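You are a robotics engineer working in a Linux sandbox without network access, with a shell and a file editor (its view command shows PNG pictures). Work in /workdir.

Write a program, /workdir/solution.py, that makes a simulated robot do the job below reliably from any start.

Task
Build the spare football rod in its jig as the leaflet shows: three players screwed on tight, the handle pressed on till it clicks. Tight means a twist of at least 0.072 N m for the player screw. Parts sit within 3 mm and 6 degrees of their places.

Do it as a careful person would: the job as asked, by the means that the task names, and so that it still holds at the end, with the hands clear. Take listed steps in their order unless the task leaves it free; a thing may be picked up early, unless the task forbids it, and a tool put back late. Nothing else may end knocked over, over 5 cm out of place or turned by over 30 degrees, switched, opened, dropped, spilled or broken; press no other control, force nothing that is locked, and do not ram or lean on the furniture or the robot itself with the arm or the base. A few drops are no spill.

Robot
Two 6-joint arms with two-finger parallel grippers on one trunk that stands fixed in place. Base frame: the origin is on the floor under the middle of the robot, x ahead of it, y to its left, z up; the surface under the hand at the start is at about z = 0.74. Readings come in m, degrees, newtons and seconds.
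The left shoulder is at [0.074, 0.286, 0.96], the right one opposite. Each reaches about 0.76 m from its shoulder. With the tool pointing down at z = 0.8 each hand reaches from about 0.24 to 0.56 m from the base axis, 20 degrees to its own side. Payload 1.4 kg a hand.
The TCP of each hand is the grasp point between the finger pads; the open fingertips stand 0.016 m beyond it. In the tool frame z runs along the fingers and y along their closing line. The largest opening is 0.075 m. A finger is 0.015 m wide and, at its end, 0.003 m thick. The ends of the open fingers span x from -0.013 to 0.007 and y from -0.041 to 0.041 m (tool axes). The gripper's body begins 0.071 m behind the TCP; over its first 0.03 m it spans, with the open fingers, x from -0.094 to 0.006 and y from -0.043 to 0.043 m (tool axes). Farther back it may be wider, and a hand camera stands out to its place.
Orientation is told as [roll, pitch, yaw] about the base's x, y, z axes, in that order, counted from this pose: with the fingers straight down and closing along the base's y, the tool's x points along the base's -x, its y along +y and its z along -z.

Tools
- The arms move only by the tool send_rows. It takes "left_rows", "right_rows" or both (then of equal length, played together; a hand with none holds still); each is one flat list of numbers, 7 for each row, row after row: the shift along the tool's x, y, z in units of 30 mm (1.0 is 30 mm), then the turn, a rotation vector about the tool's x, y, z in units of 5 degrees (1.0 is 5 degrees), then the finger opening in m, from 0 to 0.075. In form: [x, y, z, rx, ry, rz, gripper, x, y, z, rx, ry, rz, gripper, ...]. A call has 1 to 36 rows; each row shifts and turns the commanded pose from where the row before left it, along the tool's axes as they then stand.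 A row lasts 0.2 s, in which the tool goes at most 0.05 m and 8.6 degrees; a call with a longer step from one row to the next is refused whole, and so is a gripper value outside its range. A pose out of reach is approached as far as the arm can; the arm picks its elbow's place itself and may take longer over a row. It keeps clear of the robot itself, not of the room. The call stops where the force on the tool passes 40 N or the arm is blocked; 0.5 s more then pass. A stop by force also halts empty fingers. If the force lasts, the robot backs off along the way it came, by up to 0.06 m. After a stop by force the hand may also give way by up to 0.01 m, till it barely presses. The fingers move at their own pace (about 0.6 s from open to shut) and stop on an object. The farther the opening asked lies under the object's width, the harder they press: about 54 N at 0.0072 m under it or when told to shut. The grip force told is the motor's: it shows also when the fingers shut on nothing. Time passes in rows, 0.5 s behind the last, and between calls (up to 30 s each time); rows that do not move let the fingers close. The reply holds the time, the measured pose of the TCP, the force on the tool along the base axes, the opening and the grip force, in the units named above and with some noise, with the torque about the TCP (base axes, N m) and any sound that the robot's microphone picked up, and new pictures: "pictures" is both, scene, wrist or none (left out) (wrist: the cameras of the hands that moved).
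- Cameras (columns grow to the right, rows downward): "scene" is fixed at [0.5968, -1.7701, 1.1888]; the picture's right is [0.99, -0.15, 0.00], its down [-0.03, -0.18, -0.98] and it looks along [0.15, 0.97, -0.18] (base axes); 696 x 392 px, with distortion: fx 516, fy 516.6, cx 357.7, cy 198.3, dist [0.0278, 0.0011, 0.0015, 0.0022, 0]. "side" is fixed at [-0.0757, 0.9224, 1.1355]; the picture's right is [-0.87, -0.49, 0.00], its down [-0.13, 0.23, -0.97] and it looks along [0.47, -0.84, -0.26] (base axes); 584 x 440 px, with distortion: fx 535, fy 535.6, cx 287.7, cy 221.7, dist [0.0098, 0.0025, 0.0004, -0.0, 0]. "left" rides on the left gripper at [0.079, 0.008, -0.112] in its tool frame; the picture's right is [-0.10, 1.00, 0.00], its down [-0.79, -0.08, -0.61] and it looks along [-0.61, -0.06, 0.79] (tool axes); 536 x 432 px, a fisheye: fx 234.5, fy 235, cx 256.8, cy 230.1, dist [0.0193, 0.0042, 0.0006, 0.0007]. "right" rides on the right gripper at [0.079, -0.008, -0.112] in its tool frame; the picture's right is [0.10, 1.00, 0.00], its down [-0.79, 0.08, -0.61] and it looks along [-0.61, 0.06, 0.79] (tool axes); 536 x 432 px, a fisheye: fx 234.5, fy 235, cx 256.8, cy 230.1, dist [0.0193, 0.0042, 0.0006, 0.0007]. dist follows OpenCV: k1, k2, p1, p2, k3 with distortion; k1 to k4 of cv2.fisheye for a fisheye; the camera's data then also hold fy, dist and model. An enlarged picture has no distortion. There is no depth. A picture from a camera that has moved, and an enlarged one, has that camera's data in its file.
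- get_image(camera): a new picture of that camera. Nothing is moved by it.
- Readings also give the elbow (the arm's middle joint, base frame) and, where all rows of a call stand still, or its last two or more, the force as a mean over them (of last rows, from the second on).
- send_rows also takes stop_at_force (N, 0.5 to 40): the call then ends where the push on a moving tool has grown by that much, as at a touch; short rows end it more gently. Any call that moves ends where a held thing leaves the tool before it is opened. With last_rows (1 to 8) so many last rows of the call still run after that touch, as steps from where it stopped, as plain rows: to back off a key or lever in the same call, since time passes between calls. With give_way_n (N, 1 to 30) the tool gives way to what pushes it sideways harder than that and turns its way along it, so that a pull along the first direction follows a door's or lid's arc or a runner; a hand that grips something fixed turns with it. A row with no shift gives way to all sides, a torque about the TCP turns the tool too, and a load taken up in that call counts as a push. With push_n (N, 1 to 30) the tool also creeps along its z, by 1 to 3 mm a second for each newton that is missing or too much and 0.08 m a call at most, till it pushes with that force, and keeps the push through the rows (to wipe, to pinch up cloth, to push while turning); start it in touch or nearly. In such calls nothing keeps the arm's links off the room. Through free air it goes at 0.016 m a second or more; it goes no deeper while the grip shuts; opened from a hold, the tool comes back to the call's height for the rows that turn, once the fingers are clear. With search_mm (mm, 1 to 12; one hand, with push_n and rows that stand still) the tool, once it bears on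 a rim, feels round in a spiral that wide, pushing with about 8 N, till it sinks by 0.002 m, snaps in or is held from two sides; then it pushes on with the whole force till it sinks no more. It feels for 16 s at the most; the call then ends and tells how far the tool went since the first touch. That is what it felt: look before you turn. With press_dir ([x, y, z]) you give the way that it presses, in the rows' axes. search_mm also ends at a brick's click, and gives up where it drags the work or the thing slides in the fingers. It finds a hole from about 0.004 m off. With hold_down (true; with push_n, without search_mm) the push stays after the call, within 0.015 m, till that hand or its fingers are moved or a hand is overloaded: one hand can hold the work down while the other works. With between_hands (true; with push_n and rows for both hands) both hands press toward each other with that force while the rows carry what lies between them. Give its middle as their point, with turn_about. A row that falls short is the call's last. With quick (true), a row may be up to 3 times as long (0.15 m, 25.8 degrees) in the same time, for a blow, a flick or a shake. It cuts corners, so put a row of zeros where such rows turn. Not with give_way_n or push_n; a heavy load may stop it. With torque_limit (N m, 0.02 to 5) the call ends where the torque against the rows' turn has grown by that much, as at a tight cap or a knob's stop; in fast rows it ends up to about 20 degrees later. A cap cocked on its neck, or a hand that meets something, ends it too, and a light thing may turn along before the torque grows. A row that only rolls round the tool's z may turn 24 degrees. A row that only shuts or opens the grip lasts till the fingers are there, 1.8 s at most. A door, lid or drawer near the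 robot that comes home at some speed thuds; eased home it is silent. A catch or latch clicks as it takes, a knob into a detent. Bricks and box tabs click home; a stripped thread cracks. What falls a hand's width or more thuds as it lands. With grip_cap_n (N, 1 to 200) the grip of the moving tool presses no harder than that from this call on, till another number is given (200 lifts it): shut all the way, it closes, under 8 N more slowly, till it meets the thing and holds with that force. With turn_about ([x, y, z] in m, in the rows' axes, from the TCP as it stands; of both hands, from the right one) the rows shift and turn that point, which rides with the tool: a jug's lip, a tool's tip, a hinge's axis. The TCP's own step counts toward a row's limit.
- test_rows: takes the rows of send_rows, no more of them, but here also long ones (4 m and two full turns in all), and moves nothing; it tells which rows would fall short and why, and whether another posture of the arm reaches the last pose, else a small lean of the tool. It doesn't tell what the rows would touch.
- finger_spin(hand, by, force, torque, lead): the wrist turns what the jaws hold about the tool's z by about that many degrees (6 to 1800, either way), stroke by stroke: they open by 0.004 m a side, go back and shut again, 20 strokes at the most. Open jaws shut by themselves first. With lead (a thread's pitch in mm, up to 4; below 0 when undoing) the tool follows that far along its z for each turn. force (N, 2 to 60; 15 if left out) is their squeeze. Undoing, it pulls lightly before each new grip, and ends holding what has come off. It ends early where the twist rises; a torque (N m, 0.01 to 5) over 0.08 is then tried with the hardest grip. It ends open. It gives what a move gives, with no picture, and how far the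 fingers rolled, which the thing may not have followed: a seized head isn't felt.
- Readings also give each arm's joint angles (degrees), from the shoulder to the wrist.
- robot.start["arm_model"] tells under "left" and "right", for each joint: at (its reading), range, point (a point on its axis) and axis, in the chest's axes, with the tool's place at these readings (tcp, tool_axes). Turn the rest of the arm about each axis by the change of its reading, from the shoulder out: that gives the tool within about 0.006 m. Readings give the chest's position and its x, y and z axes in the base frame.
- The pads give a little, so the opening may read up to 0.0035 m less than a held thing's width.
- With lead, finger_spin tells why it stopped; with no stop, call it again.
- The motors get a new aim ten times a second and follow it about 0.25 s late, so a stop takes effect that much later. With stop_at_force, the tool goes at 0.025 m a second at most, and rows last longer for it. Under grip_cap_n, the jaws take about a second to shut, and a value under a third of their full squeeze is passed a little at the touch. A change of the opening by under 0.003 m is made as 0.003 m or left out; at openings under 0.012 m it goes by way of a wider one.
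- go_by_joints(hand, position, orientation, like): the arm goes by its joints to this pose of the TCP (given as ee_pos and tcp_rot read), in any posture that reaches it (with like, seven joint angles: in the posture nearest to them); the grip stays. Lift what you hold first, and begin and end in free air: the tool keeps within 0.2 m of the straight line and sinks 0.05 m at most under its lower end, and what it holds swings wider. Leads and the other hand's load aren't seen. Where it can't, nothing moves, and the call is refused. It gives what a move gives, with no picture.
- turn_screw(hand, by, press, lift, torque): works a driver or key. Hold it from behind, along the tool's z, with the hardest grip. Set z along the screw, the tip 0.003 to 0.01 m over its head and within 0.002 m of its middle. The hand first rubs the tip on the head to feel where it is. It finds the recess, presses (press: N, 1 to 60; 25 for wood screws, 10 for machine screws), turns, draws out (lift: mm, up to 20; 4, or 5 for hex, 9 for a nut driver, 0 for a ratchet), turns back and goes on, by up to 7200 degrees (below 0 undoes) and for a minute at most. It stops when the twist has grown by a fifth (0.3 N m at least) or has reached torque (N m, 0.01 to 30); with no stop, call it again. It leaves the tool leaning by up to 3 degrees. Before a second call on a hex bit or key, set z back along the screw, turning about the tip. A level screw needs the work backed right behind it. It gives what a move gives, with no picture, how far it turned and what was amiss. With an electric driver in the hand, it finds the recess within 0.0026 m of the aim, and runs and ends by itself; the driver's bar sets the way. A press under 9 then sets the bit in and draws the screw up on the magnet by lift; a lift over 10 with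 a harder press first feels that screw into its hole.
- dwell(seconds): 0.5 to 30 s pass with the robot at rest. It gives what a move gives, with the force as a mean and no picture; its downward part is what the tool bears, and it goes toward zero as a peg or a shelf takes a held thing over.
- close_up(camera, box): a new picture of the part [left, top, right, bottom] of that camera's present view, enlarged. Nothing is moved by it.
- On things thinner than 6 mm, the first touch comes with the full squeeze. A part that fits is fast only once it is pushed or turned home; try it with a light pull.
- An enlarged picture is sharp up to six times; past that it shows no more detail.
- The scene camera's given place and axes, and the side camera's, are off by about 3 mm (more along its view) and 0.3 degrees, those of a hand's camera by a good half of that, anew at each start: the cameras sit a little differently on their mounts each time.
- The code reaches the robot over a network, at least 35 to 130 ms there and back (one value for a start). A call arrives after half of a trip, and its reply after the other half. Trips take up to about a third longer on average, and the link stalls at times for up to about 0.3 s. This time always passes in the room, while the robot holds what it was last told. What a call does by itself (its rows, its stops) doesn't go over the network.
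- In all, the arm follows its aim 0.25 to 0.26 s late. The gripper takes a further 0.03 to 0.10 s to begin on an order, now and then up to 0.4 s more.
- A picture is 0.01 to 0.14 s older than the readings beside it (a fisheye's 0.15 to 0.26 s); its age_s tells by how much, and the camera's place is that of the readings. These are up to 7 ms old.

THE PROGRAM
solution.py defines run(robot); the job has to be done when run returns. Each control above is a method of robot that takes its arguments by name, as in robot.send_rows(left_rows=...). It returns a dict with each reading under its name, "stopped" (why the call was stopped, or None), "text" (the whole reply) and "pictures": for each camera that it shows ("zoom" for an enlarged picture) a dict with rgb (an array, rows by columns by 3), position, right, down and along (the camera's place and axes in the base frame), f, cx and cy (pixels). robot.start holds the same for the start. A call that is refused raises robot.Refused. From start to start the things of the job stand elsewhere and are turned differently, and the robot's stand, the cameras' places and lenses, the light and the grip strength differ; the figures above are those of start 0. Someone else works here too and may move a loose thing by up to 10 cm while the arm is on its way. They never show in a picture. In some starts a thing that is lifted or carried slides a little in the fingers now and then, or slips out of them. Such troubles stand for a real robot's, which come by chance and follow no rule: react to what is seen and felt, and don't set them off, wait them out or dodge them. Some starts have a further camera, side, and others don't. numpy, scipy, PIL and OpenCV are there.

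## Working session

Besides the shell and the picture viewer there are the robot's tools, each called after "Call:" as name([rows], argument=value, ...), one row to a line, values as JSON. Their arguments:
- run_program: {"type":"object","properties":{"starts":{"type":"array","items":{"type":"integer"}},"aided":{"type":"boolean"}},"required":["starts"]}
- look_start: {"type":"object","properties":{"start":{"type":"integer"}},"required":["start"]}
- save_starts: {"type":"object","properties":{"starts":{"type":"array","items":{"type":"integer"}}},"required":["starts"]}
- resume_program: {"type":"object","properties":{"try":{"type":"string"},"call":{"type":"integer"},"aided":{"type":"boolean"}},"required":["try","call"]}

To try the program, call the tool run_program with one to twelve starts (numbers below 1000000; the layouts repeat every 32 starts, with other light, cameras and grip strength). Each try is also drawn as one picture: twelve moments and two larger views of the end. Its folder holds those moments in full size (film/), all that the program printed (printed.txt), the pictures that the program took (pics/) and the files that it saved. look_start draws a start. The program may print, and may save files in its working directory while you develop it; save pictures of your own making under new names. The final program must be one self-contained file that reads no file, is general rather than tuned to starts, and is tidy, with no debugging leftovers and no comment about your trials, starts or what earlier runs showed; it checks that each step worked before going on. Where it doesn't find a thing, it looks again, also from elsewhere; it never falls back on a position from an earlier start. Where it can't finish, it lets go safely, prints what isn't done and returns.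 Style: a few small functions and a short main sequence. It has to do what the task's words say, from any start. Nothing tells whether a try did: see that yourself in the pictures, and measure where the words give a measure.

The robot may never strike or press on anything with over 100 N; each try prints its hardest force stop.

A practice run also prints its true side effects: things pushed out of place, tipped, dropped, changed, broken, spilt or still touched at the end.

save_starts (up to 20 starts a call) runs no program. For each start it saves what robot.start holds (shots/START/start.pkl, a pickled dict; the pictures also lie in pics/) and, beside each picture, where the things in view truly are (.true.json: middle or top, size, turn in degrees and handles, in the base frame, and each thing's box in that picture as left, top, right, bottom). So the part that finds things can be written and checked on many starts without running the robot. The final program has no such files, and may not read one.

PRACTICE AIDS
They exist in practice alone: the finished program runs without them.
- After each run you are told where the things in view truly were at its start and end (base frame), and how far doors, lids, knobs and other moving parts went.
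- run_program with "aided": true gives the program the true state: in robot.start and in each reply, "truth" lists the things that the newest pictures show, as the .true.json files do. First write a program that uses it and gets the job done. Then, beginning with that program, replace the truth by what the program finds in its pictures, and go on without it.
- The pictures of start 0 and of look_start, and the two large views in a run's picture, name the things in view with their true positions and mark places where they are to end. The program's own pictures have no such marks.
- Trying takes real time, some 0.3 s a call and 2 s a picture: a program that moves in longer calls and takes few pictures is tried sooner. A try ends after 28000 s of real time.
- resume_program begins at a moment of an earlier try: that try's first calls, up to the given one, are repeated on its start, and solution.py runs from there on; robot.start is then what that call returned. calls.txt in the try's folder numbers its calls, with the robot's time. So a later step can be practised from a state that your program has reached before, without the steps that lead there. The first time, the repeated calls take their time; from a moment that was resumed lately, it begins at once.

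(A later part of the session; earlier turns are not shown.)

```bash
cd /workdir; cat src/a*.py
```

```text
"""Builds the spare football rod in its jig: back halves, rod, front halves, screws, handle.

Everything is placed in the jig's frame: the origin lies on the rod's line in the middle nest,
x points to the players' heads, y along the rod to the stop and z up. Lengths are in m and angles
in degrees, but shapes are written in mm. Parts are found by fitting their outlines to the hand
cameras' pictures; the jig's outline tells each arm where it truly is.
"""
import collections
import contextlib
import copy
import itertools
import time

import cv2
import numpy as np
from scipy.spatial.transform import Rotation

MM = 0.001
X, Y, Z = np.eye(3)
DOWN = np.diag([-1.0, 1.0, -1.0])
TABLE, BOARD = -44 * MM, -14 * MM
NEAR, FAR = np.array([-0.22, -0.63]), np.array([0.3, 0.53])
BOARD_NEAR, BOARD_FAR = np.array([-0.092, -0.235]), np.array([0.05, 0.29])
NESTS = (190 * MM, 0.0, -190 * MM)


class Trouble(Exception):
    """A step did not work."""


class OutOfReach(Trouble):
    """The arm cannot make a move, and has not begun it."""


# ---------------------------------------------------------------- geometry

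def unit(v):
    v = np.asarray(v, float)
    return v / np.maximum(np.linalg.norm(v, axis=-1, keepdims=True), 1e-12)


def pose(R=np.eye(3), p=(0, 0, 0)):
    T = np.zeros(np.broadcast_shapes(np.shape(R)[:-2], np.shape(p)[:-1]) + (4, 4))
    T[..., :3, :3], T[..., :3, 3], T[..., 3, 3] = R, p, 1
    return T


def shift(x=0, y=0, z=0):
    return pose(p=np.stack(np.broadcast_arrays(x, y, z), -1))


def turn(axis, degrees):
    angle = np.radians(degrees)[..., None, None]
    cross = np.cross(np.eye(3), axis)
    return pose(np.eye(3) + np.sin(angle) * cross + (1 - np.cos(angle)) * cross @ cross)


def inv(T):
    R = np.swapaxes(T[..., :3, :3], -1, -2)
    return pose(R, -(R @ T[..., :3, 3:])[..., 0])


def apply(T, points):
    return np.asarray(points) @ np.swapaxes(T[..., :3, :3], -1, -2) + (T[:3, 3] if T.ndim == 2 else T[..., None, :3, 3])


def twist(move):
    """The pose that a shift and a rotation vector (radians) give."""
    return pose(Rotation.from_rotvec(move[..., 3:]).as_matrix(), move[..., :3])


def untwist(T):
    return np.concatenate([T[..., :3, 3], Rotation.from_matrix(T[..., :3, :3]).as_rotvec()], -1)


def apart(A, B):
    """Distance and angle between two poses."""
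    move = untwist(inv(A) @ B)
    return np.linalg.norm(move[..., :3], axis=-1), np.degrees(np.linalg.norm(move[..., 3:], axis=-1))


def between(A, B, steps):
    """Poses along the straight way from A to B, without A."""
    return A @ twist(np.outer(np.arange(1, steps + 1) / steps, untwist(inv(A) @ B)))


def heading(T):
    return np.degrees(np.arctan2(T[..., 1, 0], T[..., 0, 0]))


def carried(T):
    """The matrix that retells a small move of a frame for the frame that lies at T in it."""
    R = T[:3, :3].T
    return np.block([[R, -R @ np.cross(np.eye(3), T[:3, 3])], [np.zeros((3, 3)), R]])


def doubt(mm, degrees, T=np.eye(4)):
    """The covariance of a pose that lies at T in a frame that is unsure by so much along and about its axes."""
    spread = carried(T) * np.r_[np.ones(3) * mm * MM, np.radians(np.ones(3) * degrees)]
    return spread @ spread.T


def round_about(point, radius):
    return np.asarray(point) + radius * np.array([X, -X, Y, -Y])


def upward(T):
    """The steepest way along the jaws' faces."""
    return unit(Z - T[..., 2:3, 1] * T[..., :3, 1])


def hand_at(tip, yaw=0, tilt=0, lean=0):
    """The tool's pose with its fingertips at `tip`; tilt leans it over its camera, lean along its jaws."""
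    return pose(p=tip) @ turn(Z, yaw) @ turn(X, lean) @ turn(Y, -np.asarray(tilt)) @ pose(DOWN) @ shift(z=-TIP)


# ---------------------------------------------------------------- kinematics

TIP = 16 * MM
SHOULDERS = {'left': (0.06, 0.3, 0.96), 'right': (0.06, -0.3, 0.96)}
UPPER, FORE, CRANK = 0.264, np.hypot(0.06, 0.245), np.arctan2(0.06, 0.245)
LINKS = ((Z, (0, 0, 0)), (Y, (0.02, 0, 0)), (Y, (0, 0, UPPER)), (Y, (-0.06, 0, 0.245)), (-X, (0, 0, 0.074)), (Z, (0, 0, 0)))
FLANGE = np.array([0.044, 0, 0.1663])
LIMITS = np.array([[-100, -30, 28, -84, -84, -115], [100, 110, 162, 85, 84, 115]])


def frames(q):
    """The frame of each joint and of the tool, from the shoulder."""
    chain = [np.eye(4)]
    for k, (axis, offset) in enumerate(LINKS):
        chain.append(chain[-1] @ pose(p=offset) @ turn(axis, q[..., k]))
    return chain[1:] + [chain[-1] @ pose(p=FLANGE)]


def forward(q):
    return frames(q)[-1]


def inverse(T):
    """Joint angles for a tool pose told from the shoulder; out of reach, the elbow comes out straight."""
    wrist = T[..., :3, 3] - T[..., :3, :3] @ FLANGE
    yaw = np.degrees(np.arctan2(wrist[..., 1], wrist[..., 0]))
    local = turn(Z, -yaw) @ T
    pitch = np.arctan2(local[..., 0, 2], local[..., 2, 2]) % (2 * np.pi)
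    side = np.degrees(np.arcsin(np.clip(local[..., 1, 2], -1, 1)))
    roll = heading(turn(X, side) @ turn(Y, -np.degrees(pitch)) @ local)
    out = np.hypot(wrist[..., 0], wrist[..., 1]) - 0.02 - 0.074 * np.sin(pitch)
    up = wrist[..., 2] - 0.074 * np.cos(pitch)
    bend = np.arccos(np.clip((out ** 2 + up ** 2 - UPPER ** 2 - FORE ** 2) / (2 * UPPER * FORE), -1, 1))
    shoulder = np.degrees(np.arctan2(out, up) - np.arctan2(FORE * np.sin(bend), UPPER + FORE * np.cos(bend)))
    elbow = np.degrees(bend + CRANK)
    return np.stack([yaw, shoulder, elbow, np.degrees(pitch) - shoulder - elbow, side, roll], -1)


def jacobian(q):
    """The tool's small moves, in its own axes, for a degree of each joint."""
    return untwist(inv(forward(q)) @ forward(q + 0.01 * np.eye(6))).T / 0.01


def spare(q):
    """How many degrees the joints keep from their limits; of a stretched arm, 2.2 mm of reach count as one."""
    reach = np.sqrt(UPPER ** 2 + FORE ** 2 + 2 * UPPER * FORE * np.cos(np.radians(q[..., 2]) - CRANK))
    return np.minimum(np.minimum(q - LIMITS[0], LIMITS[1] - q).min(-1), (0.5123 - reach) / 0.0022)
```

```bash
cd /workdir; cat src/d_arm.py
```

```text
# ---------------------------------------------------------------- an arm

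STICTION = np.array([0.28, 0.85, 0.5, 0.35, 0.45, 0.45])
PLAY = np.array([0.18, 0, 0, 0, 0, 0.2])
STIFFNESS = np.array([80, 80, 70, 20, 10, 10])
FLAT = np.array([1, 1, 0, 0, 0, 1])
SHAKE = np.array([0, 0, 0, 0, 1.5, 1.5])
DRIFT, EMPTY = doubt(1.0, 0.4), 1.5 * MM
STRIDE = np.array([1.5, 1.5, 1.5, 2.5, 2.5, 3.5])
BASE, OFFSET, SAG, MOUNT, REST = (slice(a, b) for a, b in ((0, 3), (3, 9), (9, 12), (12, 18), (18, 24)))


def camera_axes(picture):
    return Rotation.from_matrix(np.array([picture['right'], picture['down'], picture['along']]).T).as_matrix()


def yielding(q, load):
    """How far the joints yield when the tool exerts a load: a force, and the point on the tool where it acts."""
    force = load[0] @ forward(q)[:3, :3]
    return np.degrees(np.degrees(np.r_[force, np.cross(load[1], force)] @ jacobian(q)) / STIFFNESS)


class Arm:
    """An arm with its camera. Its readings are off, so a Kalman filter, fed with views of the jig and the fingers,
    keeps an `error`: the shoulder's place, the joints' offsets and sag, the camera's seat, and a rest that drifts."""

    def __init__(self, robot, hand):
        self.robot, self.hand, self.opening, self.parked = robot, hand, 0.075, False
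        self.side, self.heard = 1 if hand == 'left' else -1, ''
        self.held, self.hold, self.source, self.wide = None, np.eye(4), np.eye(4), 0.075
        self.error = np.r_[np.subtract(SHOULDERS[hand], (0.5, 0.15, 0.74 - TABLE)), np.zeros(6), 0.15, 0.5, 0.8, np.zeros(12)]
        self.unsure = np.diag(np.r_[0.1, 0.1, 0.005, 1, 1, 1, 3, 3, 3, 0.3, 0.4, 0.4,
                                    np.diag(doubt((2, 2, 3), 0.35)) ** 0.5, np.diag(DRIFT) ** 0.5] ** 2)
        self.q, self.slack = None, np.zeros(6)
        self.read(robot.start)
        self.command, self.aim, self.load = forward(self.q), self.q, np.zeros((2, 3))
        self.lens = robot.start['pictures'][hand]
        self.seat = pose(self.told[:3, :3].T @ camera_axes(self.lens), CAMERA + self.side * 7.7 * MM * Y)

    def call(self, control, **arguments):
        try:
            reply = getattr(self.robot, control)(**arguments)
        except self.robot.Refused as refusal:
            raise Trouble('the robot refused: %s' % refusal)
        self.heard += str(reply.get('heard') or '')
        return reply

    def read(self, reply):
        self.reply, self.width = reply, reply[self.hand + '_grip_width']
        R = Rotation.from_euler('xyz', reply[self.hand + '_tcp_rot'], degrees=True).as_matrix()
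        self.told = pose(R @ DOWN, reply[self.hand + '_ee_pos'])
        q = inverse(pose(p=-np.array(SHOULDERS[self.hand])) @ self.told)
        if self.q is not None:
            self.slack = np.clip(self.slack - (q - self.q), -PLAY, PLAY)
            distance, angle = apart(forward(self.q), forward(q))
            keep = np.r_[np.ones(18), np.full(6, np.exp(-(distance + angle * 0.003) / 0.2))]
            self.error *= keep
            self.unsure *= np.outer(keep, keep)
            self.unsure[REST, REST] += DRIFT * (1 - keep[-1] ** 2) + doubt(0.2, 0.05)
        self.q = q
        self.carry()

    def carry(self):
        if self.held:
            self.held.T = self.tool @ self.hold

    def bend(self, q, error):
        """What the joints' true angles have beyond their readings."""
        return error[..., OFFSET] + error[..., SAG] * np.sin(np.radians(q[..., 1:4].cumsum(-1))) @ np.eye(6)[1:4]

    def at(self, q, error=None):
        """Where the tool truly is at these readings."""
        error = self.error if error is None else error
        return pose(p=error[..., BASE]) @ forward(q + self.bend(q, error)) @ twist(error[..., REST])

    def joints(self, T):
        """The readings at which the tool truly is at T."""
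        q = inverse(pose(p=-self.error[BASE]) @ T @ inv(twist(self.error[REST])))
        return q - self.bend(q - self.bend(q, self.error), self.error)

    @property
    def tool(self):
        return self.at(self.q + self.slack)

    def mount(self, error):
        return self.seat @ twist(error[..., MOUNT])

    def camera(self, error):
        return self.at(self.q + self.slack, error) @ self.mount(error)

    def effect(self, shown):
        """How a pose that depends on `error` follows each part of it."""
        return untwist(inv(shown(self.error)) @ shown(self.error + 1e-6 * np.eye(24))).T / 1e-6

    def doubt_of(self, T):
        """How unsure the arm is of where a thing that lies at T shows in its pictures."""
        effect = self.effect(lambda error: inv(self.camera(error)) @ T)
        return effect @ self.unsure @ effect.T

    def learn(self, shown, seen, information):
        """Takes in the pose `seen` that a picture gives for what `shown` works out from the error."""
        noise = np.linalg.inv(information + np.linalg.inv(doubt(1000, 300))) + doubt(0.1, 0.05)
        before = self.error.copy()
        for _ in range(3):
            effect = self.effect(shown)
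            gain = self.unsure @ effect.T @ np.linalg.inv(effect @ self.unsure @ effect.T + noise)
            self.error = before + gain @ (untwist(inv(shown(self.error)) @ seen) + effect @ (self.error - before))
        self.unsure -= gain @ effect @ self.unsure
        self.carry()

    def reaches(self, q):
        """Whether these readings keep within the joints' ranges and off the beam under the shoulders."""
        x, _, z = np.moveaxis(apply(forward(q), [(-0.044, 0, -0.06), CAMERA]), -1, 0)
        return (spare(q) > 0) & (np.hypot(x + 0.01, np.maximum(z + 0.182, 0)) > (0.205, 0.15)).all(-1)

    def rows(self, way):
        """The rows that lead the commanded pose through these poses. The robot rounds each; the next makes up for it."""
        rows, command = [], self.command
        for goal in way:
            distance, angle = apart(command, goal)
            for T in between(command, goal, int(max(distance / 0.048, angle / 8.4)) + 1):
                move = untwist(inv(command) @ T)
                move = np.r_[move[:3].round(4), np.radians(np.degrees(move[3:]).round(2))]
                command = command @ twist(move)
                rows.append((np.r_[move[:3] / 0.03, np.degrees(move[3:]) / 5, self.opening], command))
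        return rows

    def send(self, aims, opening=None, load=None, **options):
        """Commands joint angles, one after the other, ahead by as much as the joints yield to the load, which changes evenly."""
        self.opening = self.opening if opening is None else opening
        aims = np.atleast_2d(aims)
        loads = np.linspace(self.load, self.load if load is None else load, len(aims) + 1)[1:]
        rows = self.rows(forward(aims + [yielding(*both) for both in zip(aims, loads)]))
        if spare(aims).min() < min(-2.5, spare(self.aim) - 1):
            raise OutOfReach('a pose is out of reach')
        for first in range(0, len(rows), 36):
            numbers, commands = map(np.array, zip(*rows[first:first + 36]))
            order = {self.hand + '_rows': numbers.ravel().tolist()}
            if apart(self.command, commands)[0].max() > 0.03 and 'fall short' in self.call('test_rows', **order)['text']:
                raise OutOfReach('the arm cannot go that way')
            self.read(self.call('send_rows', **order, **options))
            self.command, self.load = commands[-1], loads[-1]
            self.aim = aims[-1] if first + 36 >= len(rows) else self.q
            if self.reply['stopped']:
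                reason = self.reply['stopped']
                self.relax()
                raise Trouble('the arm was stopped: %s' % reason)
            if self.held and self.width < EMPTY:
                raise Trouble('it slipped out of the hand')

    def relax(self):
        """Commands the very pose that is read."""
        self.command, self.aim, self.load = forward(self.q), self.q, np.zeros((2, 3))
        self.read(self.call('go_by_joints', hand=self.hand, position=self.reply[self.hand + '_ee_pos'],
                            orientation=self.reply[self.hand + '_tcp_rot']))

    def follow(self, way, **options):
        """Goes through these readings, each joint commanded ahead by as much as it sticks."""
        aims, lead, rest = [], np.clip(self.aim - self.q, -STICTION, STICTION), self.q + self.slack
        for q in way:
            moving = np.abs(q - rest) > 0.1
            lead = np.where(moving, np.sign(q - rest) * (0.9 * STICTION + PLAY), lead)
            rest = np.where(moving, q, rest)
            aims.append(q + lead)
        self.send(aims, **options)

    def glide(self, T, step=0.012):
        """Goes straight to T."""
        distance, angle = apart(self.tool, T)
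        self.follow(self.joints(between(self.tool, T, int(max(distance / step, angle / 5)) + 1)))

    def rise(self, way, step=0.012):
        """Takes the tool up; where it cannot go straight, the shoulder lifts it."""
        try:
            self.glide(pose(p=way) @ self.tool, step)
        except OutOfReach:
            self.follow(self.q - np.outer(np.arange(1, 6), np.eye(6)[1]))

    def peck(self, goal, hold, back):
        """Backs off and comes afresh, always in the same manner, so that the frame at `hold` on the tool misses the goal
        by much the same each time; gives that miss. The first joint is too coarse for small steps: the wrist stands in."""
        q, top = (self.joints(pose(p=step) @ goal @ inv(hold)) for step in (0 * back, back))
        lead = np.where(np.abs(q - top) > 0.3, 0.8 * np.sign(q - top) * STICTION, -0.17 * SHAKE)
        gap = self.q[0] + self.slack[0] - q[0]
        if abs(gap) < 0.35 and lead[0] == 0:
            follow = carried(hold) @ jacobian(q) * np.array([[1], [1], [1], [0.02], [0.02], [0.05]])
            step = np.r_[self.aim[0] - q[0], -gap * np.linalg.lstsq(follow[:, 1:], follow[:, 0], rcond=None)[0]]
        else:
            step = np.eye(6)[0] * -np.sign(gap) * (lead[0] == 0) * (0.8 * STICTION + PLAY)
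        way = [top - lead + SHAKE] * 2 + [top - lead] * 2 + list(np.linspace(top, q, 5)[1:] + lead)
        self.send(way + step)
        return untwist(inv(goal) @ self.tool @ hold)

    def land(self, T, tolerance, touch=False):
        """Brings the tool to T, within the tolerance if a few tries do it; with `touch`, its fingertips feel for the table there."""
        tip, miss = pose(T[:3, :3].T, TIP * Z), np.zeros(6)
        learnt = FLAT if touch else np.ones(6)
        for gain in (0.7, 0.5, 0.4, 0.3, 0.3, 0.3):
            miss += gain * learnt * (self.peck(T @ tip @ twist(-miss) @ shift(z=-5 * MM * touch), tip, 20 * MM * upward(T)) - miss)
            if np.linalg.norm((untwist(inv(T @ tip) @ self.tool @ tip) * learnt)[:3]) < tolerance:
                break

    def grip(self, opening, force=200):
        self.send([self.aim] * 3, opening, grip_cap_n=force)

    def look(self, points=None, margin=12):
        """The camera's whole picture, or an enlarged one of these points."""
        time.sleep(0.25)
        if points is None:
            picture = self.call('get_image', camera=self.hand)['pictures'][self.hand]
        else:
            size = np.array(self.lens['rgb'].shape[1::-1])
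            pixels = np.clip(project(self.lens, apply(inv(self.camera(self.error)), points)), 0, size)
            half = np.clip(np.ptp(pixels, axis=0).max() / 2 + margin, 40, 150)
            middle = np.clip((pixels.min(0) + pixels.max(0)) / 2, half * 0.8, size - half * 0.8)
            box = np.clip([middle - half, middle + half], 0, size).astype(int).ravel().tolist()
            picture = self.call('close_up', camera=self.hand, box=box)['pictures']['zoom']
        aside = pose((self.told @ self.seat)[:3, :3].T @ camera_axes(picture))
        view = View(picture, self.camera(self.error) @ aside)
        view.aside, margin = aside, int(picture['f'] / 90) + 1
        for side, k in itertools.product((1, -1), (0, 4, 8, 12)):
            view.cover(apply(self.tool, finger(side, self.width)[k:k + 8]), margin)
        view.cover(apply(self.tool, PALM), margin)
        return view

    def fix(self, view, others=(), shape=JIG, guess=np.eye(4), unsure=None):
        """Finds the jig in the view and learns from it where the tool is; says whether that worked."""
        unsure = 2 * self.doubt_of(np.eye(4)) if unsure is None else unsure
        if len(outline(view, shape, guess, others)[0]) < 35:
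            return False
        seen, share, information = fit(view, shape, guess, unsure, others)
        note('fix', view, Thing(shape, guess), seen, share)
        if share < 0.55:
            return False
        self.learn(lambda error: inv(self.camera(error)), inv(self.camera(self.error)) @ seen, information / 4)
        view.eye = self.camera(self.error) @ view.aside
        return True

    def find_fingers(self):
        """Learns from the open fingertips how the camera truly sits on the hand."""
        view = self.look(apply(self.tool, [(0, side * 0.045, z) for side in (1, -1) for z in (TIP, -0.02)]))
        view.free[3:-3, 3:-3] = 1
        seen, share, information = fit(view, tips_shape(self.width), self.tool, doubt(2, 0.3))
        if share > 0.6:
            self.learn(lambda error: inv(self.mount(error)), inv(self.camera(self.error)) @ seen, information / 16)
        return share > 0.6
```

```bash
cd /workdir; cat src/h_build.py src/i_main.py
```

```text
# ---------------------------------------------------------------- the halves and the rod

def astray(arm, half, goal):
    """How far a half's corners lie from their places; what the camera tells along its line of sight counts for less."""
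    corners = np.array([(-70, 0, 0), (10, 15, 0), (10, -15, 0)]) * MM
    off, ray = apply(half.T, corners) - apply(goal, corners), unit(apply(goal, corners) - apply(arm.tool, CAMERA))
    return np.linalg.norm(off - 0.65 * ray * (off * ray).sum(1, keepdims=True), axis=1).max()


def is_seated(arm, half, goal, tolerance):
    return astray(arm, half, goal) < tolerance and np.degrees(np.arccos(min(half.T[2, 2], 1))) < 1.7


def nest_view(y):
    return round_about((-0.02, y, BOARD), 0.06)


def seat(bench, arm, goal):
    """Sets a held half down on its place again and again, each time with a better aim, till it sinks in."""
    half, miss = arm.held, np.zeros(6)
    bench.travel(arm, arm.joints(shift(z=HOVER) @ goal @ inv(arm.hold)))
    for n in range(17):
        view = arm.look(np.vstack([around(half), nest_view(goal[1, 3])]))
        check_hold(bench, arm, view, sliding(arm))
        bench.fix(arm, view)
        note('seen', n, mm(inv(goal) @ half.T), 'astray %.1f' % (astray(arm, half, goal) * 1000))
        if is_seated(arm, half, goal, (1.5 + 0.1 * n) * MM):
            return
        aim = goal @ twist(-miss * FLAT) @ shift(z=(10 if n == 0 else max(-4 - n, -10)) * MM)
        miss += max(0.6 / (1 + n / 2), 0.3) * (arm.peck(aim, arm.hold, 23 * MM * Z) - miss)
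    raise Trouble('it did not go in')


def place_half(bench, shape, y):
    arm, goal = fetch(bench, shape, shift(y=y)[None])
    half = arm.held
    seat(bench, arm, goal)
    let_go(arm, goal)
    view = arm.look(np.vstack([around(half), nest_view(y)]))
    bench.fix(arm, view)
    found = refine(bench, view, half, doubt(2, 2))
    note('END', mm(inv(goal) @ half.T), 'astray %.1f' % (astray(arm, half, goal) * 1000))
    if not found or not is_seated(arm, half, goal, 2.2 * MM):
        raise Trouble('it does not lie in its nest')
    half.T, half.placed = goal, True


def is_under(relief, thing):
    return relief.room(relief.wide, apply(thing.T, thing.skin()) + round_about(0, 0.012)[:, None] + 0.015 * Z).min() < -0.01


def clear_way(bench):
    """Moves the parts that lie where the rod's end will stand over them."""
    rod = Thing(ROD, ROD_HOME)
    relief = Relief([rod])
    for shape, goals in ((FRONT, shift(y=np.array(NESTS))), (SCREW, screw_goals(NESTS[2], 30)), (HANDLE, handle_goals())):
        for thing in bench.loose(shape) * 3:
            if is_under(relief, thing):
                bench.busy = thing
                move(bench, thing, goals, [rod])


def seek_rod(bench):
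    """Looks where the rod lies now; if it is not in its rest where it was, the table is looked over afresh."""
    for rod in bench.all(ROD):
        find_loose_rod(bench, rod)
        return rod
    if bench.lacks(RESTING_ROD):
        survey(bench)
    for rod, side in itertools.product(bench.all(RESTING_ROD), (ABOVE, RIGHT, NEARSIDE)):
        if refine(bench, bench.look_at(apply(rod.T, -0.23 * X), 0.22, 0.1, side), rod, doubt((5, 7, 1), (0.2, 0.2, 1))):
            return rod
    bench.things = bench.but(*bench.all(RESTING_ROD))
    raise Trouble('the rod is not where it was')


def take_rod(bench, rod):
    """Takes the rod up, with a grip that rolls its holes as far up as one grip can on the way to the grooves; gives the arm."""
    roll = np.degrees(np.arctan2(rod.T[2, 1], rod.T[2, 2]))
    for T in rod.T @ turn(X, -roll * np.array([0, 0.35, 0.7, 1])):
        rod.T = T
        cost, arm, n, *_ = plan(bench, rod, ROD_HOME[None])
        if np.isfinite(cost):
            note('plan', arm, rod, n, ROD_HOME, True, cost)
            take(bench, arm, rod, n)
            if rod.shape is RESTING_ROD:
                rod.shape = ROD
                bench.add(ROD_REST, rod.T)
            return arm
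    raise Trouble('no grip was found for it')


def lower_rod(bench, arm, goal):
    """Brings the held rod over the grooves, corrects its aim a few times and sets it down."""
    miss = np.zeros(6)
    carry_over(arm, goal)
    for n, height in enumerate((16, 12, 12, -1)):
        hold, view = arm.hold, arm.look(nest_view(0))
        with contextlib.suppress(Trouble):
            check_hold(bench, arm, view, sliding(arm))
            bench.fix(arm, view)
        note('hold', mm(inv(hold) @ arm.hold))
        arm.hold = hold @ shift(x=(inv(hold) @ arm.hold)[0, 3])
        miss += 0.8 / (1 + n / 2) * (arm.peck(shift(z=height * MM) @ goal @ twist(-miss), arm.hold, 20 * MM * Z) - miss)
        note('peck', n, mm(inv(goal) @ arm.held.T), 'miss', (miss * 1000)[:3].round(1))


def lay_rod(bench):
    """Lays the rod in the grooves, a little short of the stop, and slides it home."""
    rod = seek_rod(bench)
    arm = take_rod(bench, rod)
    middle = apply(arm.hold, -30 * MM * X)
    arm.send([arm.aim] * 3, load=np.array([4.2 * Z, middle]))
    lower_rod(bench, arm, shift(y=-6 * MM) @ ROD_HOME)
    for force, y in (((0, 0, -2), -6), ((0, 4, -1), -1), ((0, 10, -1), 2), ((0, 2, -1), 0.5)):
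        arm.send([arm.joints(shift(y=y * MM) @ ROD_HOME @ inv(arm.hold))] * 5, load=np.array([force, middle]))
        note('push', force, mm(inv(ROD_HOME) @ rod.T))
    let_go(arm, ROD_HOME)
    found = any(shows_hole(bench, bench.look_at(y * Y, 0.16, 0.06), rod) for y in NESTS[1::-1])
    note('END', mm(inv(ROD_HOME) @ rod.T))
    if not found or abs(rod.T[1, 3]) > 1.2 * MM or apart(rod.T, ROD_HOME)[1] > 9:
        raise Trouble('its holes do not stand over the nests')
    rod.T, rod.placed = ROD_HOME, True


# ---------------------------------------------------------------- the screws

FACE, HEAD = 14 * MM, 2 * MM * X
STANDOUT, PITCH, SNUG, TWIST = 4.32 * MM, 0.8 * MM, 88, 0.165


def screw_goals(y, lean):
    """A screw that stands over a player's hole, turned this way and that, with its tip leaning away from the hand's camera."""
    return shift(y=y, z=FACE + 31 * MM) @ turn(Z, np.arange(120, 241, 15.0)) @ turn(Y, 90 + lean)


def least_tilt(bench, arm, y):
    """How far a hand has to lean to reach over a player's hole."""
    relief = Relief(bench.but(arm.held))
    return next((tilt for tilt in range(6, 40, 2) if strain(arm, relief, screw_goals(y, tilt) @ ALONG_SCREW, 8 * MM).min() < 3), 40)


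def slant(arm):
    """How far a held screw points off the fingers, toward the camera."""
    return np.degrees(np.arctan2(arm.hold[0, 0], arm.hold[2, 0]))


def swung(arm, angle):
    """The hold on a screw that has swung round its head by this much more."""
    pivot = pose(p=apply(arm.hold, HEAD))
    return pivot @ turn(Y, angle) @ inv(pivot) @ arm.hold


def at_edge(arm, y, tilt, angle, gap=0):
    """The tool's pose in which the held screw, at this slant, touches the board's far edge."""
    lean, hands = np.radians(angle - tilt), hand_at(np.zeros(3), 0, tilt)
    out = np.where(lean > 0, 29 * np.sin(lean), 20 * np.tan(lean)) + 2.4 + gap
    return shift(BOARD_FAR[0] + out * MM, y, BOARD + np.minimum(29 * np.cos(np.maximum(lean, 0)) - 8, 19) * MM) @ pose(p=-apply(hands, [apply(arm.hold, HEAD)])[..., 0, :]) @ hands


def swing(bench, arm, y, steep):
    """Pushes a held screw against the board's far edge, so that it swings between the pads till its slant is nearly `steep`."""
    relief, screw = Relief(bench.but(arm.held)), arm.held
    ys, tilts = (a.ravel() for a in np.meshgrid(np.arange(-0.2, 0.26, 0.015), np.arange(20, 46, 5.0)))
    starts, ends = at_edge(arm, ys, tilts, slant(arm), 8), at_edge(arm, ys, tilts, steep)
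    cost = sum(strain(arm, relief, tools, arm.width) for tools in (starts, ends)) + 10 * np.abs(ys - y) + np.abs(slant(arm) - tilts - 15) / 5
    cost += 50 * (relief.room(relief.easy, apply(starts @ arm.hold, screw.skin()) + round_about(0, 0.002)[:, None, None]).min(0) < 0)
    if cost.min() > 50:
        raise Trouble("no free place was found at the board's edge")
    start, end, miss = starts[cost.argmin()], ends[cost.argmin()], 3 * MM * X
    bench.travel(arm, arm.joints(shift(z=HOVER) @ start))
    bench.fix(arm, arm.look(round_about((-0.02, ys[cost.argmin()], BOARD), 0.12)))
    arm.glide(start, step=0.006)
    arm.grip(0, force=12)
    for _ in range(8):
        arm.glide(pose(p=-miss) @ end, step=0.004)
        head = apply(screw.T, HEAD)
        x, _, z = apply(inv(arm.tool), [BOARD_FAR[0] + 2.4 * MM, head[1], BOARD - MM]) - apply(arm.hold, HEAD)
        note('swing', ((head - apply(end @ arm.hold, HEAD)) / MM).round(1), (miss / MM).round(1), np.degrees(np.arctan2(x, z)).round(1), arm.reply[arm.hand + '_force'], arm.width, arm.reply[arm.hand + '_grip_force'])
        if np.degrees(np.arctan2(x, z)) < steep + 8:
            break
        miss += (4 * MM, 0, 0.7 * (head - apply(end @ arm.hold, HEAD))[2])
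    arm.hold = swung(arm, np.degrees(np.arctan2(x, z)) - slant(arm))
    arm.glide(shift(x=6 * MM) @ end, step=0.004)
    arm.grip(0)
    arm.rise(HOVER * Z)
    note('swung', slant(arm), place_text(arm.hold))


def player_seen(bench, arm, view, y, screw):
    """Where a player shows in the view, as against its nest. A front that has been pushed off its place has to be set again."""
    front, sure = min(bench.all(FRONT), key=lambda front: apart(front.T, shift(y=y))[0]), bench.fix(arm, view)
    T, share, _ = fit(view, FRONT, shift(y=y), doubt((1, 1 if screw.placed else 6, 0.5), (0.5, 0.5, 1)) * (1 if sure else 4), [screw])
    note('refine', view, front, T, share)
    if sure and not screw.placed and (share < 0.4 or abs(T[1, 3] - y) > 5 * MM):
        front.T, front.placed = T, False
        bench.done.discard((place_half, FRONT, y))
        raise Trouble('the player is not in its nest')
    return T @ shift(y=-y) if share > 0.4 else np.eye(4)


def depth(arm, tip):
    return FACE - (arm.tool @ tip)[2, 3]


def sink(arm, tip, y):
    """Presses a screw that stands in a front's hole on through the rod. The front is loose on the rod:
    the screw draws it to and fro till their holes line up. Says whether it went through."""
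    over = shift(y=y - (arm.tool @ tip)[1, 3], z=depth(arm, tip) - 13 * MM) @ arm.tool
    for sway in (0, 3, -3, 6, -6, 9, -9):
        arm.glide(shift(y=sway * MM) @ over, step=0.002)
        note('sway', sway, mm(shift(y=-y, z=-FACE) @ arm.tool @ tip))
        if depth(arm, tip) > 10 * MM:
            arm.glide(shift(z=-6 * MM) @ over, step=0.002)
            note('deep', mm(shift(y=-y, z=-FACE) @ arm.tool @ tip))
            break
    return depth(arm, tip) > 13 * MM


def check_screw(bench, arm, y, pivot):
    """Sees how the screw sits in the hand, in which it may have swung by some degrees; gives the view."""
    view = arm.look(np.vstack([around(Thing(FRONT, shift(y=y))), arm.held.T[:3, 3]]))
    check_hold(bench, arm, View(view.lens, view.eye), doubt((pivot / 3, 0.7, pivot / 6), (0.1, pivot, 2)))
    note('hold', '%.1f' % slant(arm), place_text(arm.hold))
    return view


def find_tip(arm, view):
    """Learns how far the held screw has swung from where its steel ends, over the player's blue."""
    angles = np.arange(-20, 20.1, 0.25)
    holds = swung(arm, angles)
    line = apply(holds, np.outer(np.arange(25.25, 34, 0.5), MM * X)) + 1.85 * MM * np.cross(Y, holds[:, None, :3, 0])
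    steel = sample(cv2.GaussianBlur(view.rgb, (0, 0), 1.5), view.project(apply(arm.tool, line))) @ STEEL
    step = steel[:, :12].mean(1) - steel[:, 12:].mean(1) - 1.2 * np.abs(angles)
    note('scan', step.argmax() / 4 - 20, step.max().round())
    if step.max() > 25:
        arm.hold = holds[step.argmax()]
        arm.carry()


def over_hole(bench, arm, y, least):
    """Brings a held screw to where its tip shows on a player's hole, 15 mm over it; gives its turn, as an index to the goals."""
    goals = screw_goals(y, max(least - slant(arm), 0))
    tools = goals @ inv(arm.hold)
    k = np.argmin(strain(arm, Relief(bench.but(arm.held)), shift(z=0.003) @ tools, arm.width) + np.abs(goals[:, 1, 2]))
    ray = apply(tools[k], CAMERA) - (0, y, FACE)
    bench.travel(arm, arm.joints(pose(p=0.015 * ray / ray[2]) @ tools[k]))
    return k


def enter(bench, arm, y, least):
    """Sets a held screw's tip down by its hole again and again, each time with a better aim, till it sinks in."""
    screw, mouth, miss, touching = arm.held, shift(y=y, z=FACE), np.zeros(6), False
    k = over_hole(bench, arm, y, least)
    for n in range(14):
        view = check_screw(bench, arm, y, 2 if n else 6)
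        find_tip(arm, view)
        if not max(least - 15, -8) < slant(arm) < 45:
            raise Trouble('it has swung in the fingers')
        off = player_seen(bench, arm, view, y, screw)
        point, eye = apply(inv(off), [apply(screw.T, 31 * MM * X), view.eye[:3, 3]])
        if touching:
            point += (point - eye) * (FACE - point[2]) / (point - eye)[2]
        goal = screw_goals(y, max(least - slant(arm), 0))[k]
        tip = pose((arm.hold @ inv(goal))[:3, :3], apply(inv(arm.tool), point))
        aim = mouth @ twist(-miss * FLAT) @ shift(*bench.rng.normal(size=2) * n * 0.06 * MM, z=(3 if n == 0 else -6) * MM)
        note('tip', ((point - mouth[:3, 3]) / MM).round(1))
        miss += max(0.6 / (1 + n / 2), 0.3) * (arm.peck(aim, tip, 16 * MM * Z) - miss)
        note('peck', n, mm(inv(mouth) @ arm.tool @ tip), 'miss', (miss * 1000)[:3].round(1))
        touching = n > 0 and depth(arm, tip) < 3 * MM
        if depth(arm, tip) > 3 * MM:
            before = slant(arm)
            if sink(arm, tip, y - (off @ mouth)[1, 3] + y):
                check_screw(bench, arm, y, 4)
                if abs(slant(arm) - before) < 12:
                    return
            arm.rise(15 * MM * Z, step=0.004)
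    raise Trouble('it did not go in')


def head_height(bench, arm, screw, y):
    """Looks at an upright screw; gives how far its head stands over the player, or None if it does not show."""
    view = arm.look(np.vstack([around(Thing(FRONT, shift(y=y))), (0, y, 0.035)]))
    off = player_seen(bench, arm, view, y, screw)
    others = [Thing(shape, off @ T) for shape, T in ((FRONT, shift(y=y)), (BACK, shift(y=y)), (ROD, ROD_HOME))]
    for higher in (0, 6, 12, -5):
        guess = off @ shift(z=higher * MM) @ screw.T
        seen, share, _ = fit(view, SCREW, guess, doubt((2, 0.15, 0.15), (0.1, 0.5, 0.5)), others)
        note('refine', view, screw, seen, share)
        if share > 0.55:
            screw.T = inv(off) @ guess @ shift(x=(inv(guess) @ seen)[0, 3])
            return screw.T[2, 3] - 4 * MM - FACE


def set_screw(bench, y):
    least = {arm: least_tilt(bench, arm, y) for arm in bench.arms}
    arm, _ = fetch(bench, SCREW, screw_goals(y, max(min(least.values()) + 2, 24)))
    screw = arm.held
    note('least', list(least.values()), arm.hand)
    swing(bench, arm, y, max(least[arm], 20))
    enter(bench, arm, y, least[arm])
    screw.placed, screw.turned = True, 0
    let_go(arm, shift(y=y, z=FACE + STANDOUT + 4 * MM) @ turn(Y, 90))
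    gap = head_height(bench, arm, screw, y)
    note('END gap', gap)
    if gap is None:
        screw.T, screw.placed = shift(y=y, z=BOARD - TABLE) @ LOOKS[SCREW][0], False
        raise Trouble('no screw stands in the hole')


def on_head(y, gap, yaw, tilt):
    """The tool's pose with its fingertips round the head of a screw that stands so far out, their lower corners off the player."""
    aside = max(min(tilt / 6, 3.5) * MM - gap / 2, 0)
    lowest = (6 * MM - aside) * np.sin(np.radians(tilt)) + np.clip(gap - 0.5 * MM, 0, 1.5 * MM)
    return hand_at((0, y, FACE + max(gap - MM, MM, lowest)), yaw, tilt) @ shift(x=-aside)


def plan_stroke(bench, y):
    """The arm, the tilt and the headings, clockwise, of a long and upright stroke round a screw."""
    relief, yaws, best = Relief(bench.things), np.arange(150, -151, -5.0), []
    for arm, tilt in itertools.product(bench.arms, range(10, 41, 5)):
        q = np.array([arm.joints(on_head(y, gap, yaws, tilt)) for gap in (3 * MM, 25 * MM)])
        fine = (relief.admits(arm, q, 20 * MM, relief.tight - 0.02) & (spare(q) > 9)).all(0)
        ends = np.flatnonzero(np.diff(np.r_[0, fine, 0])).reshape(-1, 2)
        best += [(np.log(min(b - a, 31)) - tilt / 30, arm, tilt, yaws[a + max(b - a - 31, 0) // 2:b][:31]) for a, b in ends]
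    if not best:
        raise Trouble('no hand can turn it')
    return max(best, key=lambda b: b[0])[1:]


def stroke(arm, way, hard, torque):
    """Grips a screw's head and turns it along a way, pressing it down a little. Gives the degrees that it has followed,
    and whether its twist reached the torque."""
    arm.grip(0 if hard else 5.5 * MM)
    start, stop = arm.tool, ''
    if not 6 * MM < arm.width < 10 * MM:
        return 0, False
    arm.load = np.array([-3 * Z, TIP * Z])
    try:
        arm.follow(arm.joints(way), torque_limit=torque)
    except Trouble as trouble:
        stop = str(trouble)
        if 'torque' not in stop and 'left the tool' not in stop:
            raise
    finally:
        arm.load = np.zeros((2, 3))
    return apart(start, arm.tool)[1] * (0.5 if 'left the tool' in stop else 1), 'torque' in stop


def tighten(bench, y):
    """Turns a screw in by its head, stroke by stroke, till it lies on the player and has twice borne the twist.
    Once it should be tight by the count of its turns, the strokes are short, so as to spare the thread."""
    screw, borne = min(bench.all(SCREW), key=lambda screw: abs(screw.T[1, 3] - y)), 0
    arm, tilt, yaws = plan_stroke(bench, y)
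    bench.travel(arm, arm.joints(on_head(y, 0.025, yaws[0], tilt)))
    arm.wide, gap = 20 * MM, screw.T[2, 3] - 4 * MM - FACE
    arm.grip(arm.wide)
    for _ in range(40):
        seen = head_height(bench, arm, screw, y)
        gap += 0 if seen is None else 0.6 * (seen - gap)
        screw.T[2, 3] = FACE + 4 * MM + gap
        due = STANDOUT / PITCH * 360 + SNUG - screw.turned
        part, torque = yaws[:max(int(due / 5), 5) + 1], float(np.clip(TWIST + 0.0006 * due, 0.1, TWIST))
        arm.land(on_head(y, gap, yaws[0], tilt), 1.2 * MM)
        turned, tight = stroke(arm, on_head(y, gap, part[1:], tilt), due < 5 * len(yaws) + SNUG or gap < 0.4 * MM, torque)
        note('STROKE', arm.hand, tilt, yaws[0], part[-1], 'gap %.2f' % (gap * 1000), seen, arm.width, arm.reply[arm.hand + '_grip_force'], torque, tight, round(screw.turned + turned), arm.heard)
        screw.turned += turned
        gap, borne = max(gap - turned / 360 * PITCH, 0), (borne + 1) * tight
        if borne >= (2 if due < turned + 30 and gap < 2 * MM else 4):
            return let_go(arm)
        arm.grip(arm.wide)
        back = yaws[np.argmin(apart(on_head(y, gap, yaws, tilt), arm.tool)[1])::-2]
        arm.follow(arm.joints(shift(z=0.012) @ on_head(y, gap, np.r_[back, yaws[0]], tilt)))
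    raise Trouble('it did not get tight')


# ---------------------------------------------------------------- the handle

HANDLE_HOME, RUN, FLEX = shift(y=-335 * MM) @ turn(Z, 90), 45 * MM, 0.55 * MM


def handle_goals():
    """The handle just before the rod's end, on one or another of its flats."""
    return HANDLE_HOME @ shift(x=-RUN - 4 * MM) @ turn(X, np.array([0, 45, -45.0]))


def sight(bench, arm):
    """Sees how the handle sits in the hand and where the rod's end is; gives the view."""
    view = arm.look(np.vstack([round_about(-0.275 * Y, 0.012), apply(arm.held.T, round_about(0.04 * X, 0.02))]))
    check_hold(bench, arm, view, doubt((2, 0.5, 1.5), (1, 2, 1)))
    arm.fix(view, [arm.held], ROD_END)
    return view


def line_up(bench, arm, goal):
    miss = np.zeros(6)
    for n in range(10):
        sight(bench, arm)
        mouth = apply(inv(goal) @ arm.held.T, 0.05 * X)
        note('line', n, mm(inv(goal) @ arm.held.T), (mouth / MM).round(1), place_text(arm.hold))
        if n > 1 and np.linalg.norm(mouth[1:]) < 0.9 * MM:
            return
        miss += max(0.7 / (1 + n / 2), 0.3) * (arm.peck(goal @ twist(-miss), arm.hold, 20 * MM * Z) - miss)


def push(arm, home, along, force):
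    """Aims the held handle at a place along the rod, with a force; gives how far it has truly come."""
    aim = arm.joints(shift(z=0.5 * MM) @ home @ shift(x=along + FLEX * force) @ inv(arm.hold))
    arm.send(np.linspace(arm.aim, aim, 5)[1:], load=np.array([force * Y, arm.hold[:3, 3]]))
    note('PUSH', force, mm(inv(home) @ arm.held.T), arm.reply[arm.hand + '_force'], arm.heard)
    return (inv(home) @ arm.held.T)[0, 3] - FLEX * force


def slide_on(arm, home):
    """Pushes the handle along the rod, harder where it sticks, till it clicks; says whether it did."""
    along, force, arm.heard = -RUN - 4 * MM, 0, ''
    while force <= (8 if along < 10 * MM - RUN else 30):
        before, along = along, push(arm, home, min(along + 3 * MM, 2 * MM), force)
        if 'snap' in arm.heard:
            break
        force = force + 2 if along - before < 1.5 * MM else max(force - 2, 2)
    push(arm, home, along, 0)
    return 'snap' in arm.heard


def press_handle(bench):
    arm, goal = fetch(bench, HANDLE, handle_goals())
    handle, home = arm.held, goal @ shift(x=RUN + 4 * MM)
    bench.travel(arm, arm.joints(shift(z=0.02) @ goal @ inv(arm.hold)))
    if shows_bore(bench, sight(bench, arm), handle, handle.T) is False:
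        raise Trouble('its closed end faces the rod')
    for _ in range(4):
        line_up(bench, arm, goal)
        if slide_on(arm, home):
            sight(bench, arm)
            note('END', mm(inv(home) @ handle.T))
            handle.placed = True
            return let_go(arm, home)
        arm.glide(goal @ inv(arm.hold), step=0.004)
    raise Trouble('it did not click')


# ---------------------------------------------------------------- the job

PLAYERS = (('left', NESTS[0]), ('right', NESTS[2]), ('middle', NESTS[1]))
STEPS = {(calibrate,): 'finding the jig', (survey,): 'finding the parts',
         **{(place_half, BACK, y): 'the %s back half' % name for name, y in PLAYERS},
         (clear_way,): 'making way for the rod', (lay_rod,): 'the rod',
         **{(place_half, FRONT, y): 'the %s front half' % name for name, y in PLAYERS},
         **{(set_screw, y): 'setting the %s screw' % name for name, y in PLAYERS},
         **{(tighten, y): 'tightening the %s screw' % name for name, y in PLAYERS},
         (press_handle,): 'the handle'}


def attempt(bench, name, step, *arguments):
    """Tries a step; says whether it worked."""
    note('step', bench, name)
    try:
        step(bench, *arguments)
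    except Trouble as trouble:
        print('%s: %s' % (name, trouble))
        note('TROUBLE', name, trouble)
        return False
    return True


def withdraw(bench):
    free_hands(bench)
    for arm in bench.arms:
        bench.park(arm)


def work(bench):
    """Goes on with the first step that is not done, till all are done or one has failed too often; gives the rest."""
    failures = collections.Counter()
    while True:
        undone = [step for step in STEPS if step not in bench.done]
        if not undone or failures[undone[0]] == 12:
            return [STEPS[step] for step in undone]
        if attempt(bench, STEPS[undone[0]], *undone[0]):
            bench.done.add(undone[0])
            continue
        failures[undone[0]] += 1
        if bench.busy:
            bench.busy.troubles += 1
        if not any(attempt(bench, 'freeing the hands', free_hands) for _ in range(4)):
            return [STEPS[step] for step in STEPS if step not in bench.done]


def run(robot):
    bench = Bench(robot)
    undone = work(bench)
    any(attempt(bench, 'taking the hands clear', withdraw) for _ in range(3))
    print('Not done: %s.' % ', '.join(undone) if undone else 'The rod is built.')
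```

```bash
cd /workdir; cat dev/mv_show.py; cat dev/hooks.py; ls runs | tail -30; ls dev
```

```text
import pickle,sys,numpy as np
np.set_printoptions(precision=1,suppress=True,linewidth=200)
M=pickle.load(open(f'/workdir/runs/{sys.argv[1]}/moves.pkl','rb'))
for m in M:
    if int(sys.argv[2])<=m['n']<=int(sys.argv[3]):
        print(m['n'],m['hand'][0],len(m['aims']),'q',m['q'],'aim',m['aims'][-1],'tool',m['tool'][:3,3]*1000,'F',m['force'],'w %.1f'%(m['width']*1000))


# ---- dev hooks
import pickle, warnings, traceback; warnings.simplefilter("ignore")
np.set_printoptions(precision=2, suppress=True, linewidth=200)
LOG, MOVES, CTX, STATES = [], [], {}, {}
def mm(T):
    d = untwist(T); return np.r_[d[:3] * 1000, np.degrees(d[3:])].round(1)
def dump():
    pickle.dump(LOG, open('log.pkl', 'wb')); pickle.dump(MOVES, open('moves.pkl', 'wb')); pickle.dump(STATES, open('states.pkl', 'wb'))
_send = Arm.send
def send_logged(self, aims, *a, **k):
    q0, aim0 = self.q, self.aim
    try:
        return _send(self, aims, *a, **k)
    finally:
        MOVES.append(dict(n=CTX['robot'].n, hand=self.hand, q0=q0, aim0=aim0, aims=np.atleast_2d(aims), q=self.q, aim=self.aim, force=self.reply[self.hand + '_force'], torque=self.reply[self.hand + '_torque'], told=self.told, tool=self.tool, width=self.width, clock=self.reply['clock']))
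Arm.send = send_logged
class Spy:
    def __init__(self, robot):
        self._r, self.start, self.Refused, self.truth, self.n, self.pics = robot, robot.start, robot.Refused, robot.start.get('truth'), 0, 0
    def __getattr__(self, name):
        def call(**k):
            self.n += 1
            r = getattr(self._r, name)(**k)
            self.pics += len(r.get('pictures') or ())
            if r.get('truth'): self.truth = r['truth']
            if r.get('heard'): say('HEARD', r['heard'])
            if r.get('stopped') and 'torque' not in r['stopped']: say('STOPPED', r['stopped'])
            return r
        return call
NAMES = {JIG: 'jig', BACK: 'back', FRONT: 'front', HANDLE: 'handle', ROD: 'rod', RESTING_ROD: 'rrod', SCREW: 'screw', SCREW_BLOCK: 'sblock', TOOL_BLOCK: 'tblock', SCREWDRIVER: 'driver', ROD_REST: 'rest', LEAFLET: 'leaflet', UNSEEN: 'unseen', ROD_END: 'end', LOOSE_ROD: 'lrod'}
NOTES = open('notes.txt', 'w')
def say(*a):
    print('[%d]' % CTX['robot'].n, *a, file=NOTES, flush=True)
def place_text(T):
    return '(%.1f %.1f %.1f | %.1f %.1f %.1f)' % (*(T[:3, 3] * 1000), *Rotation.from_matrix(T[:3, :3]).as_euler('xyz', degrees=True))
def note(tag, *a):
    if tag in ('fix', 'refine', 'near'):
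        view, thing, T, share = a
        if not hasattr(view, 'number'): view.number = len(LOG) - 1
        LOG[view.number]['items'].append((tag, NAMES.get(thing.shape, 'jig'), view.eye, thing.T, T, share))
        say('v%d' % view.number, tag, NAMES.get(thing.shape), '%.2f' % share, place_text(T), 'moved', mm(inv(thing.T) @ T))
    elif tag == 'plan':
        arm, thing, n, place, direct, cost = a; g = GRIPS[thing.shape]
        say('PLAN %.1f' % cost, arm.hand, NAMES[thing.shape], place_text(thing.T), 'grip', place_text(g.poses[n] @ inv(pose(DOWN))), round(g.openings[n], 4), 'to', place_text(place), direct)
    elif tag == 'grip':
        arm, thing, grip = a
        say('grip off', mm(inv(thing.T @ grip) @ arm.tool), 'q', arm.q.round(0))
    elif tag == 'step':
        bench, name = a; names = list(STEPS.values())
        if name in names:
            k = names.index(name); again = sum(1 for key in STATES if key % 100 == k)
            say('STEP', k + 100 * again, name, 'clock', bench.arms[0].reply['clock'], bench.arms[1].reply['clock']); save_state(bench, k + 100 * again); dump()
            if k == 2 and not again:
                for t in bench.things: say('  ', NAMES[t.shape], place_text(t.T))
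            if k == CTX.get('until'): raise SystemExit
    else:
        say(tag, *a)
_look = Arm.look
def look_logged(self, *a, **k):
    view = _look(self, *a, **k); view.number = len(LOG)
    LOG.append(dict(lens={k: v for k, v in view.lens.items() if k != 'rgb'}, pic=self.robot.pics - 1, eye=view.eye, free=cv2.imencode('.png', view.free)[1], items=[], truth=self.robot.truth, n=self.robot.n, tool=self.tool, hand=self.hand, width=self.width, q=self.q))
    return view
Arm.look = look_logged
def save_state(bench, k):
    arms = []
    for a in bench.arms:
        d = {k: v for k, v in a.__dict__.items() if k not in ('robot', 'reply', 'held')}; d['lens'] = {k: v for k, v in a.lens.items() if k != 'rgb'}
        d['held'] = bench.things.index(a.held) if a.held else None; arms.append(d)
    STATES[k] = pickle.dumps(dict(things=[(NAMES[t.shape], t.T, t.placed) for t in bench.things], arms=arms, n=CTX['robot'].n, k=k, sides=bench.sides, done=[list(STEPS).index(s) for s in bench.done], more=[(t.troubles, t.shunned) for t in bench.things]))
def restore(robot, state):
    s = pickle.loads(state); shapes = {v: k for k, v in NAMES.items()}
    bench = Bench.__new__(Bench); bench.unseen = bench.busy = None; bench.arms = []; bench.things = []; bench.sides = s['sides']; bench.rng = np.random.default_rng(0); bench.surveys = 1; bench.doubtful = []
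    for n, T, placed in s['things']:
        bench.add(shapes[n], T).placed = placed; bench.things[-1].turned = 0
        if n == 'unseen': bench.unseen = bench.things[-1]
    bench.jig = bench.things[0]; bench.done = {list(STEPS)[k] for k in s.get('done', range(s['k']))}
    for t, m in zip(bench.things, s.get('more', ())): t.troubles, t.shunned = m
    for d in s['arms']:
        a = Arm.__new__(Arm); a.__dict__.update(d); a.robot = robot; a.reply = robot.start; a.lens = dict(a.lens, rgb=np.zeros((432, 536, 3))); bench.arms.append(a)
        a.held = None if a.held is None else bench.things[a.held]
    return bench, s
_run = run
def run(robot):
    robot = CTX['robot'] = Spy(robot)
    try:
        if 'STATE' in globals():
            bench, s = restore(robot, STATE); robot.n = s['n']
            if 'experiment' in globals():
                return experiment(bench)
            undone = work(bench)
            attempt(bench, 'taking the hands clear', withdraw); print('undone', undone[:1])
        else:
            _run(robot)
    except SystemExit:
        pass
    except Exception:
        say(traceback.format_exc()); print(traceback.format_exc()[-600:])
    finally:
        dump()
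040_start21
041_start19
042_start14
042_start15
042_start16
042_start17
042_start19
042_start21
042_start39
042_start46
042_start47
042_start48
042_start51
042_start52
043_start39
044_start39
045_start39
046_start51
047_start22
047_start23
047_start24
047_start25
047_start26
047_start27
047_start28
047_start29
047_start30
047_start31
047_start78
047_start80
calib.py
dbg.py
e1.py
e10.py
e11.py
e12.py
e13.py
e14.py
e15.py
e16.py
e17.py
e18.py
e19.py
e2.py
e20.py
e21.py
e22.py
e3.py
e4.py
e5.py
e6.py
e7.py
e8.py
e9.py
e_grip.py
e_rod.py
ed.py
fit_arm.py
fit_finger.py
fit_halves.py
fit_joint.py
fit_rest.py
fit_rod.py
fit_screw.py
h.py
hooks.py
kin.py
lay10.pkl
lay11.pkl
lay3.pkl
lay5.pkl
lay7.pkl
lay9.pkl
mv.py
mv_show.py
src_v1
src_v2
src_v3
src_v4
src_v5
src_v6
src_v7
src_v7a
state.py
t_awk.py
t_cover.py
t_driver.py
t_end.py
t_enter.py
t_front.py
t_head.py
t_hover.py
t_least.py
t_near.py
t_near2.py
t_plan.py
t_push.py
t_rod.py
t_rod2.py
t_roll.py
t_roll2.py
t_route.py
t_scan.py
t_screws.py
t_seen.py
t_stroke.py
t_tilt.py
t_tip.py
t_tipview.py
t_turn.py
t_twist.py
t_where.py
tools.py
vis.py
where.pkl
```

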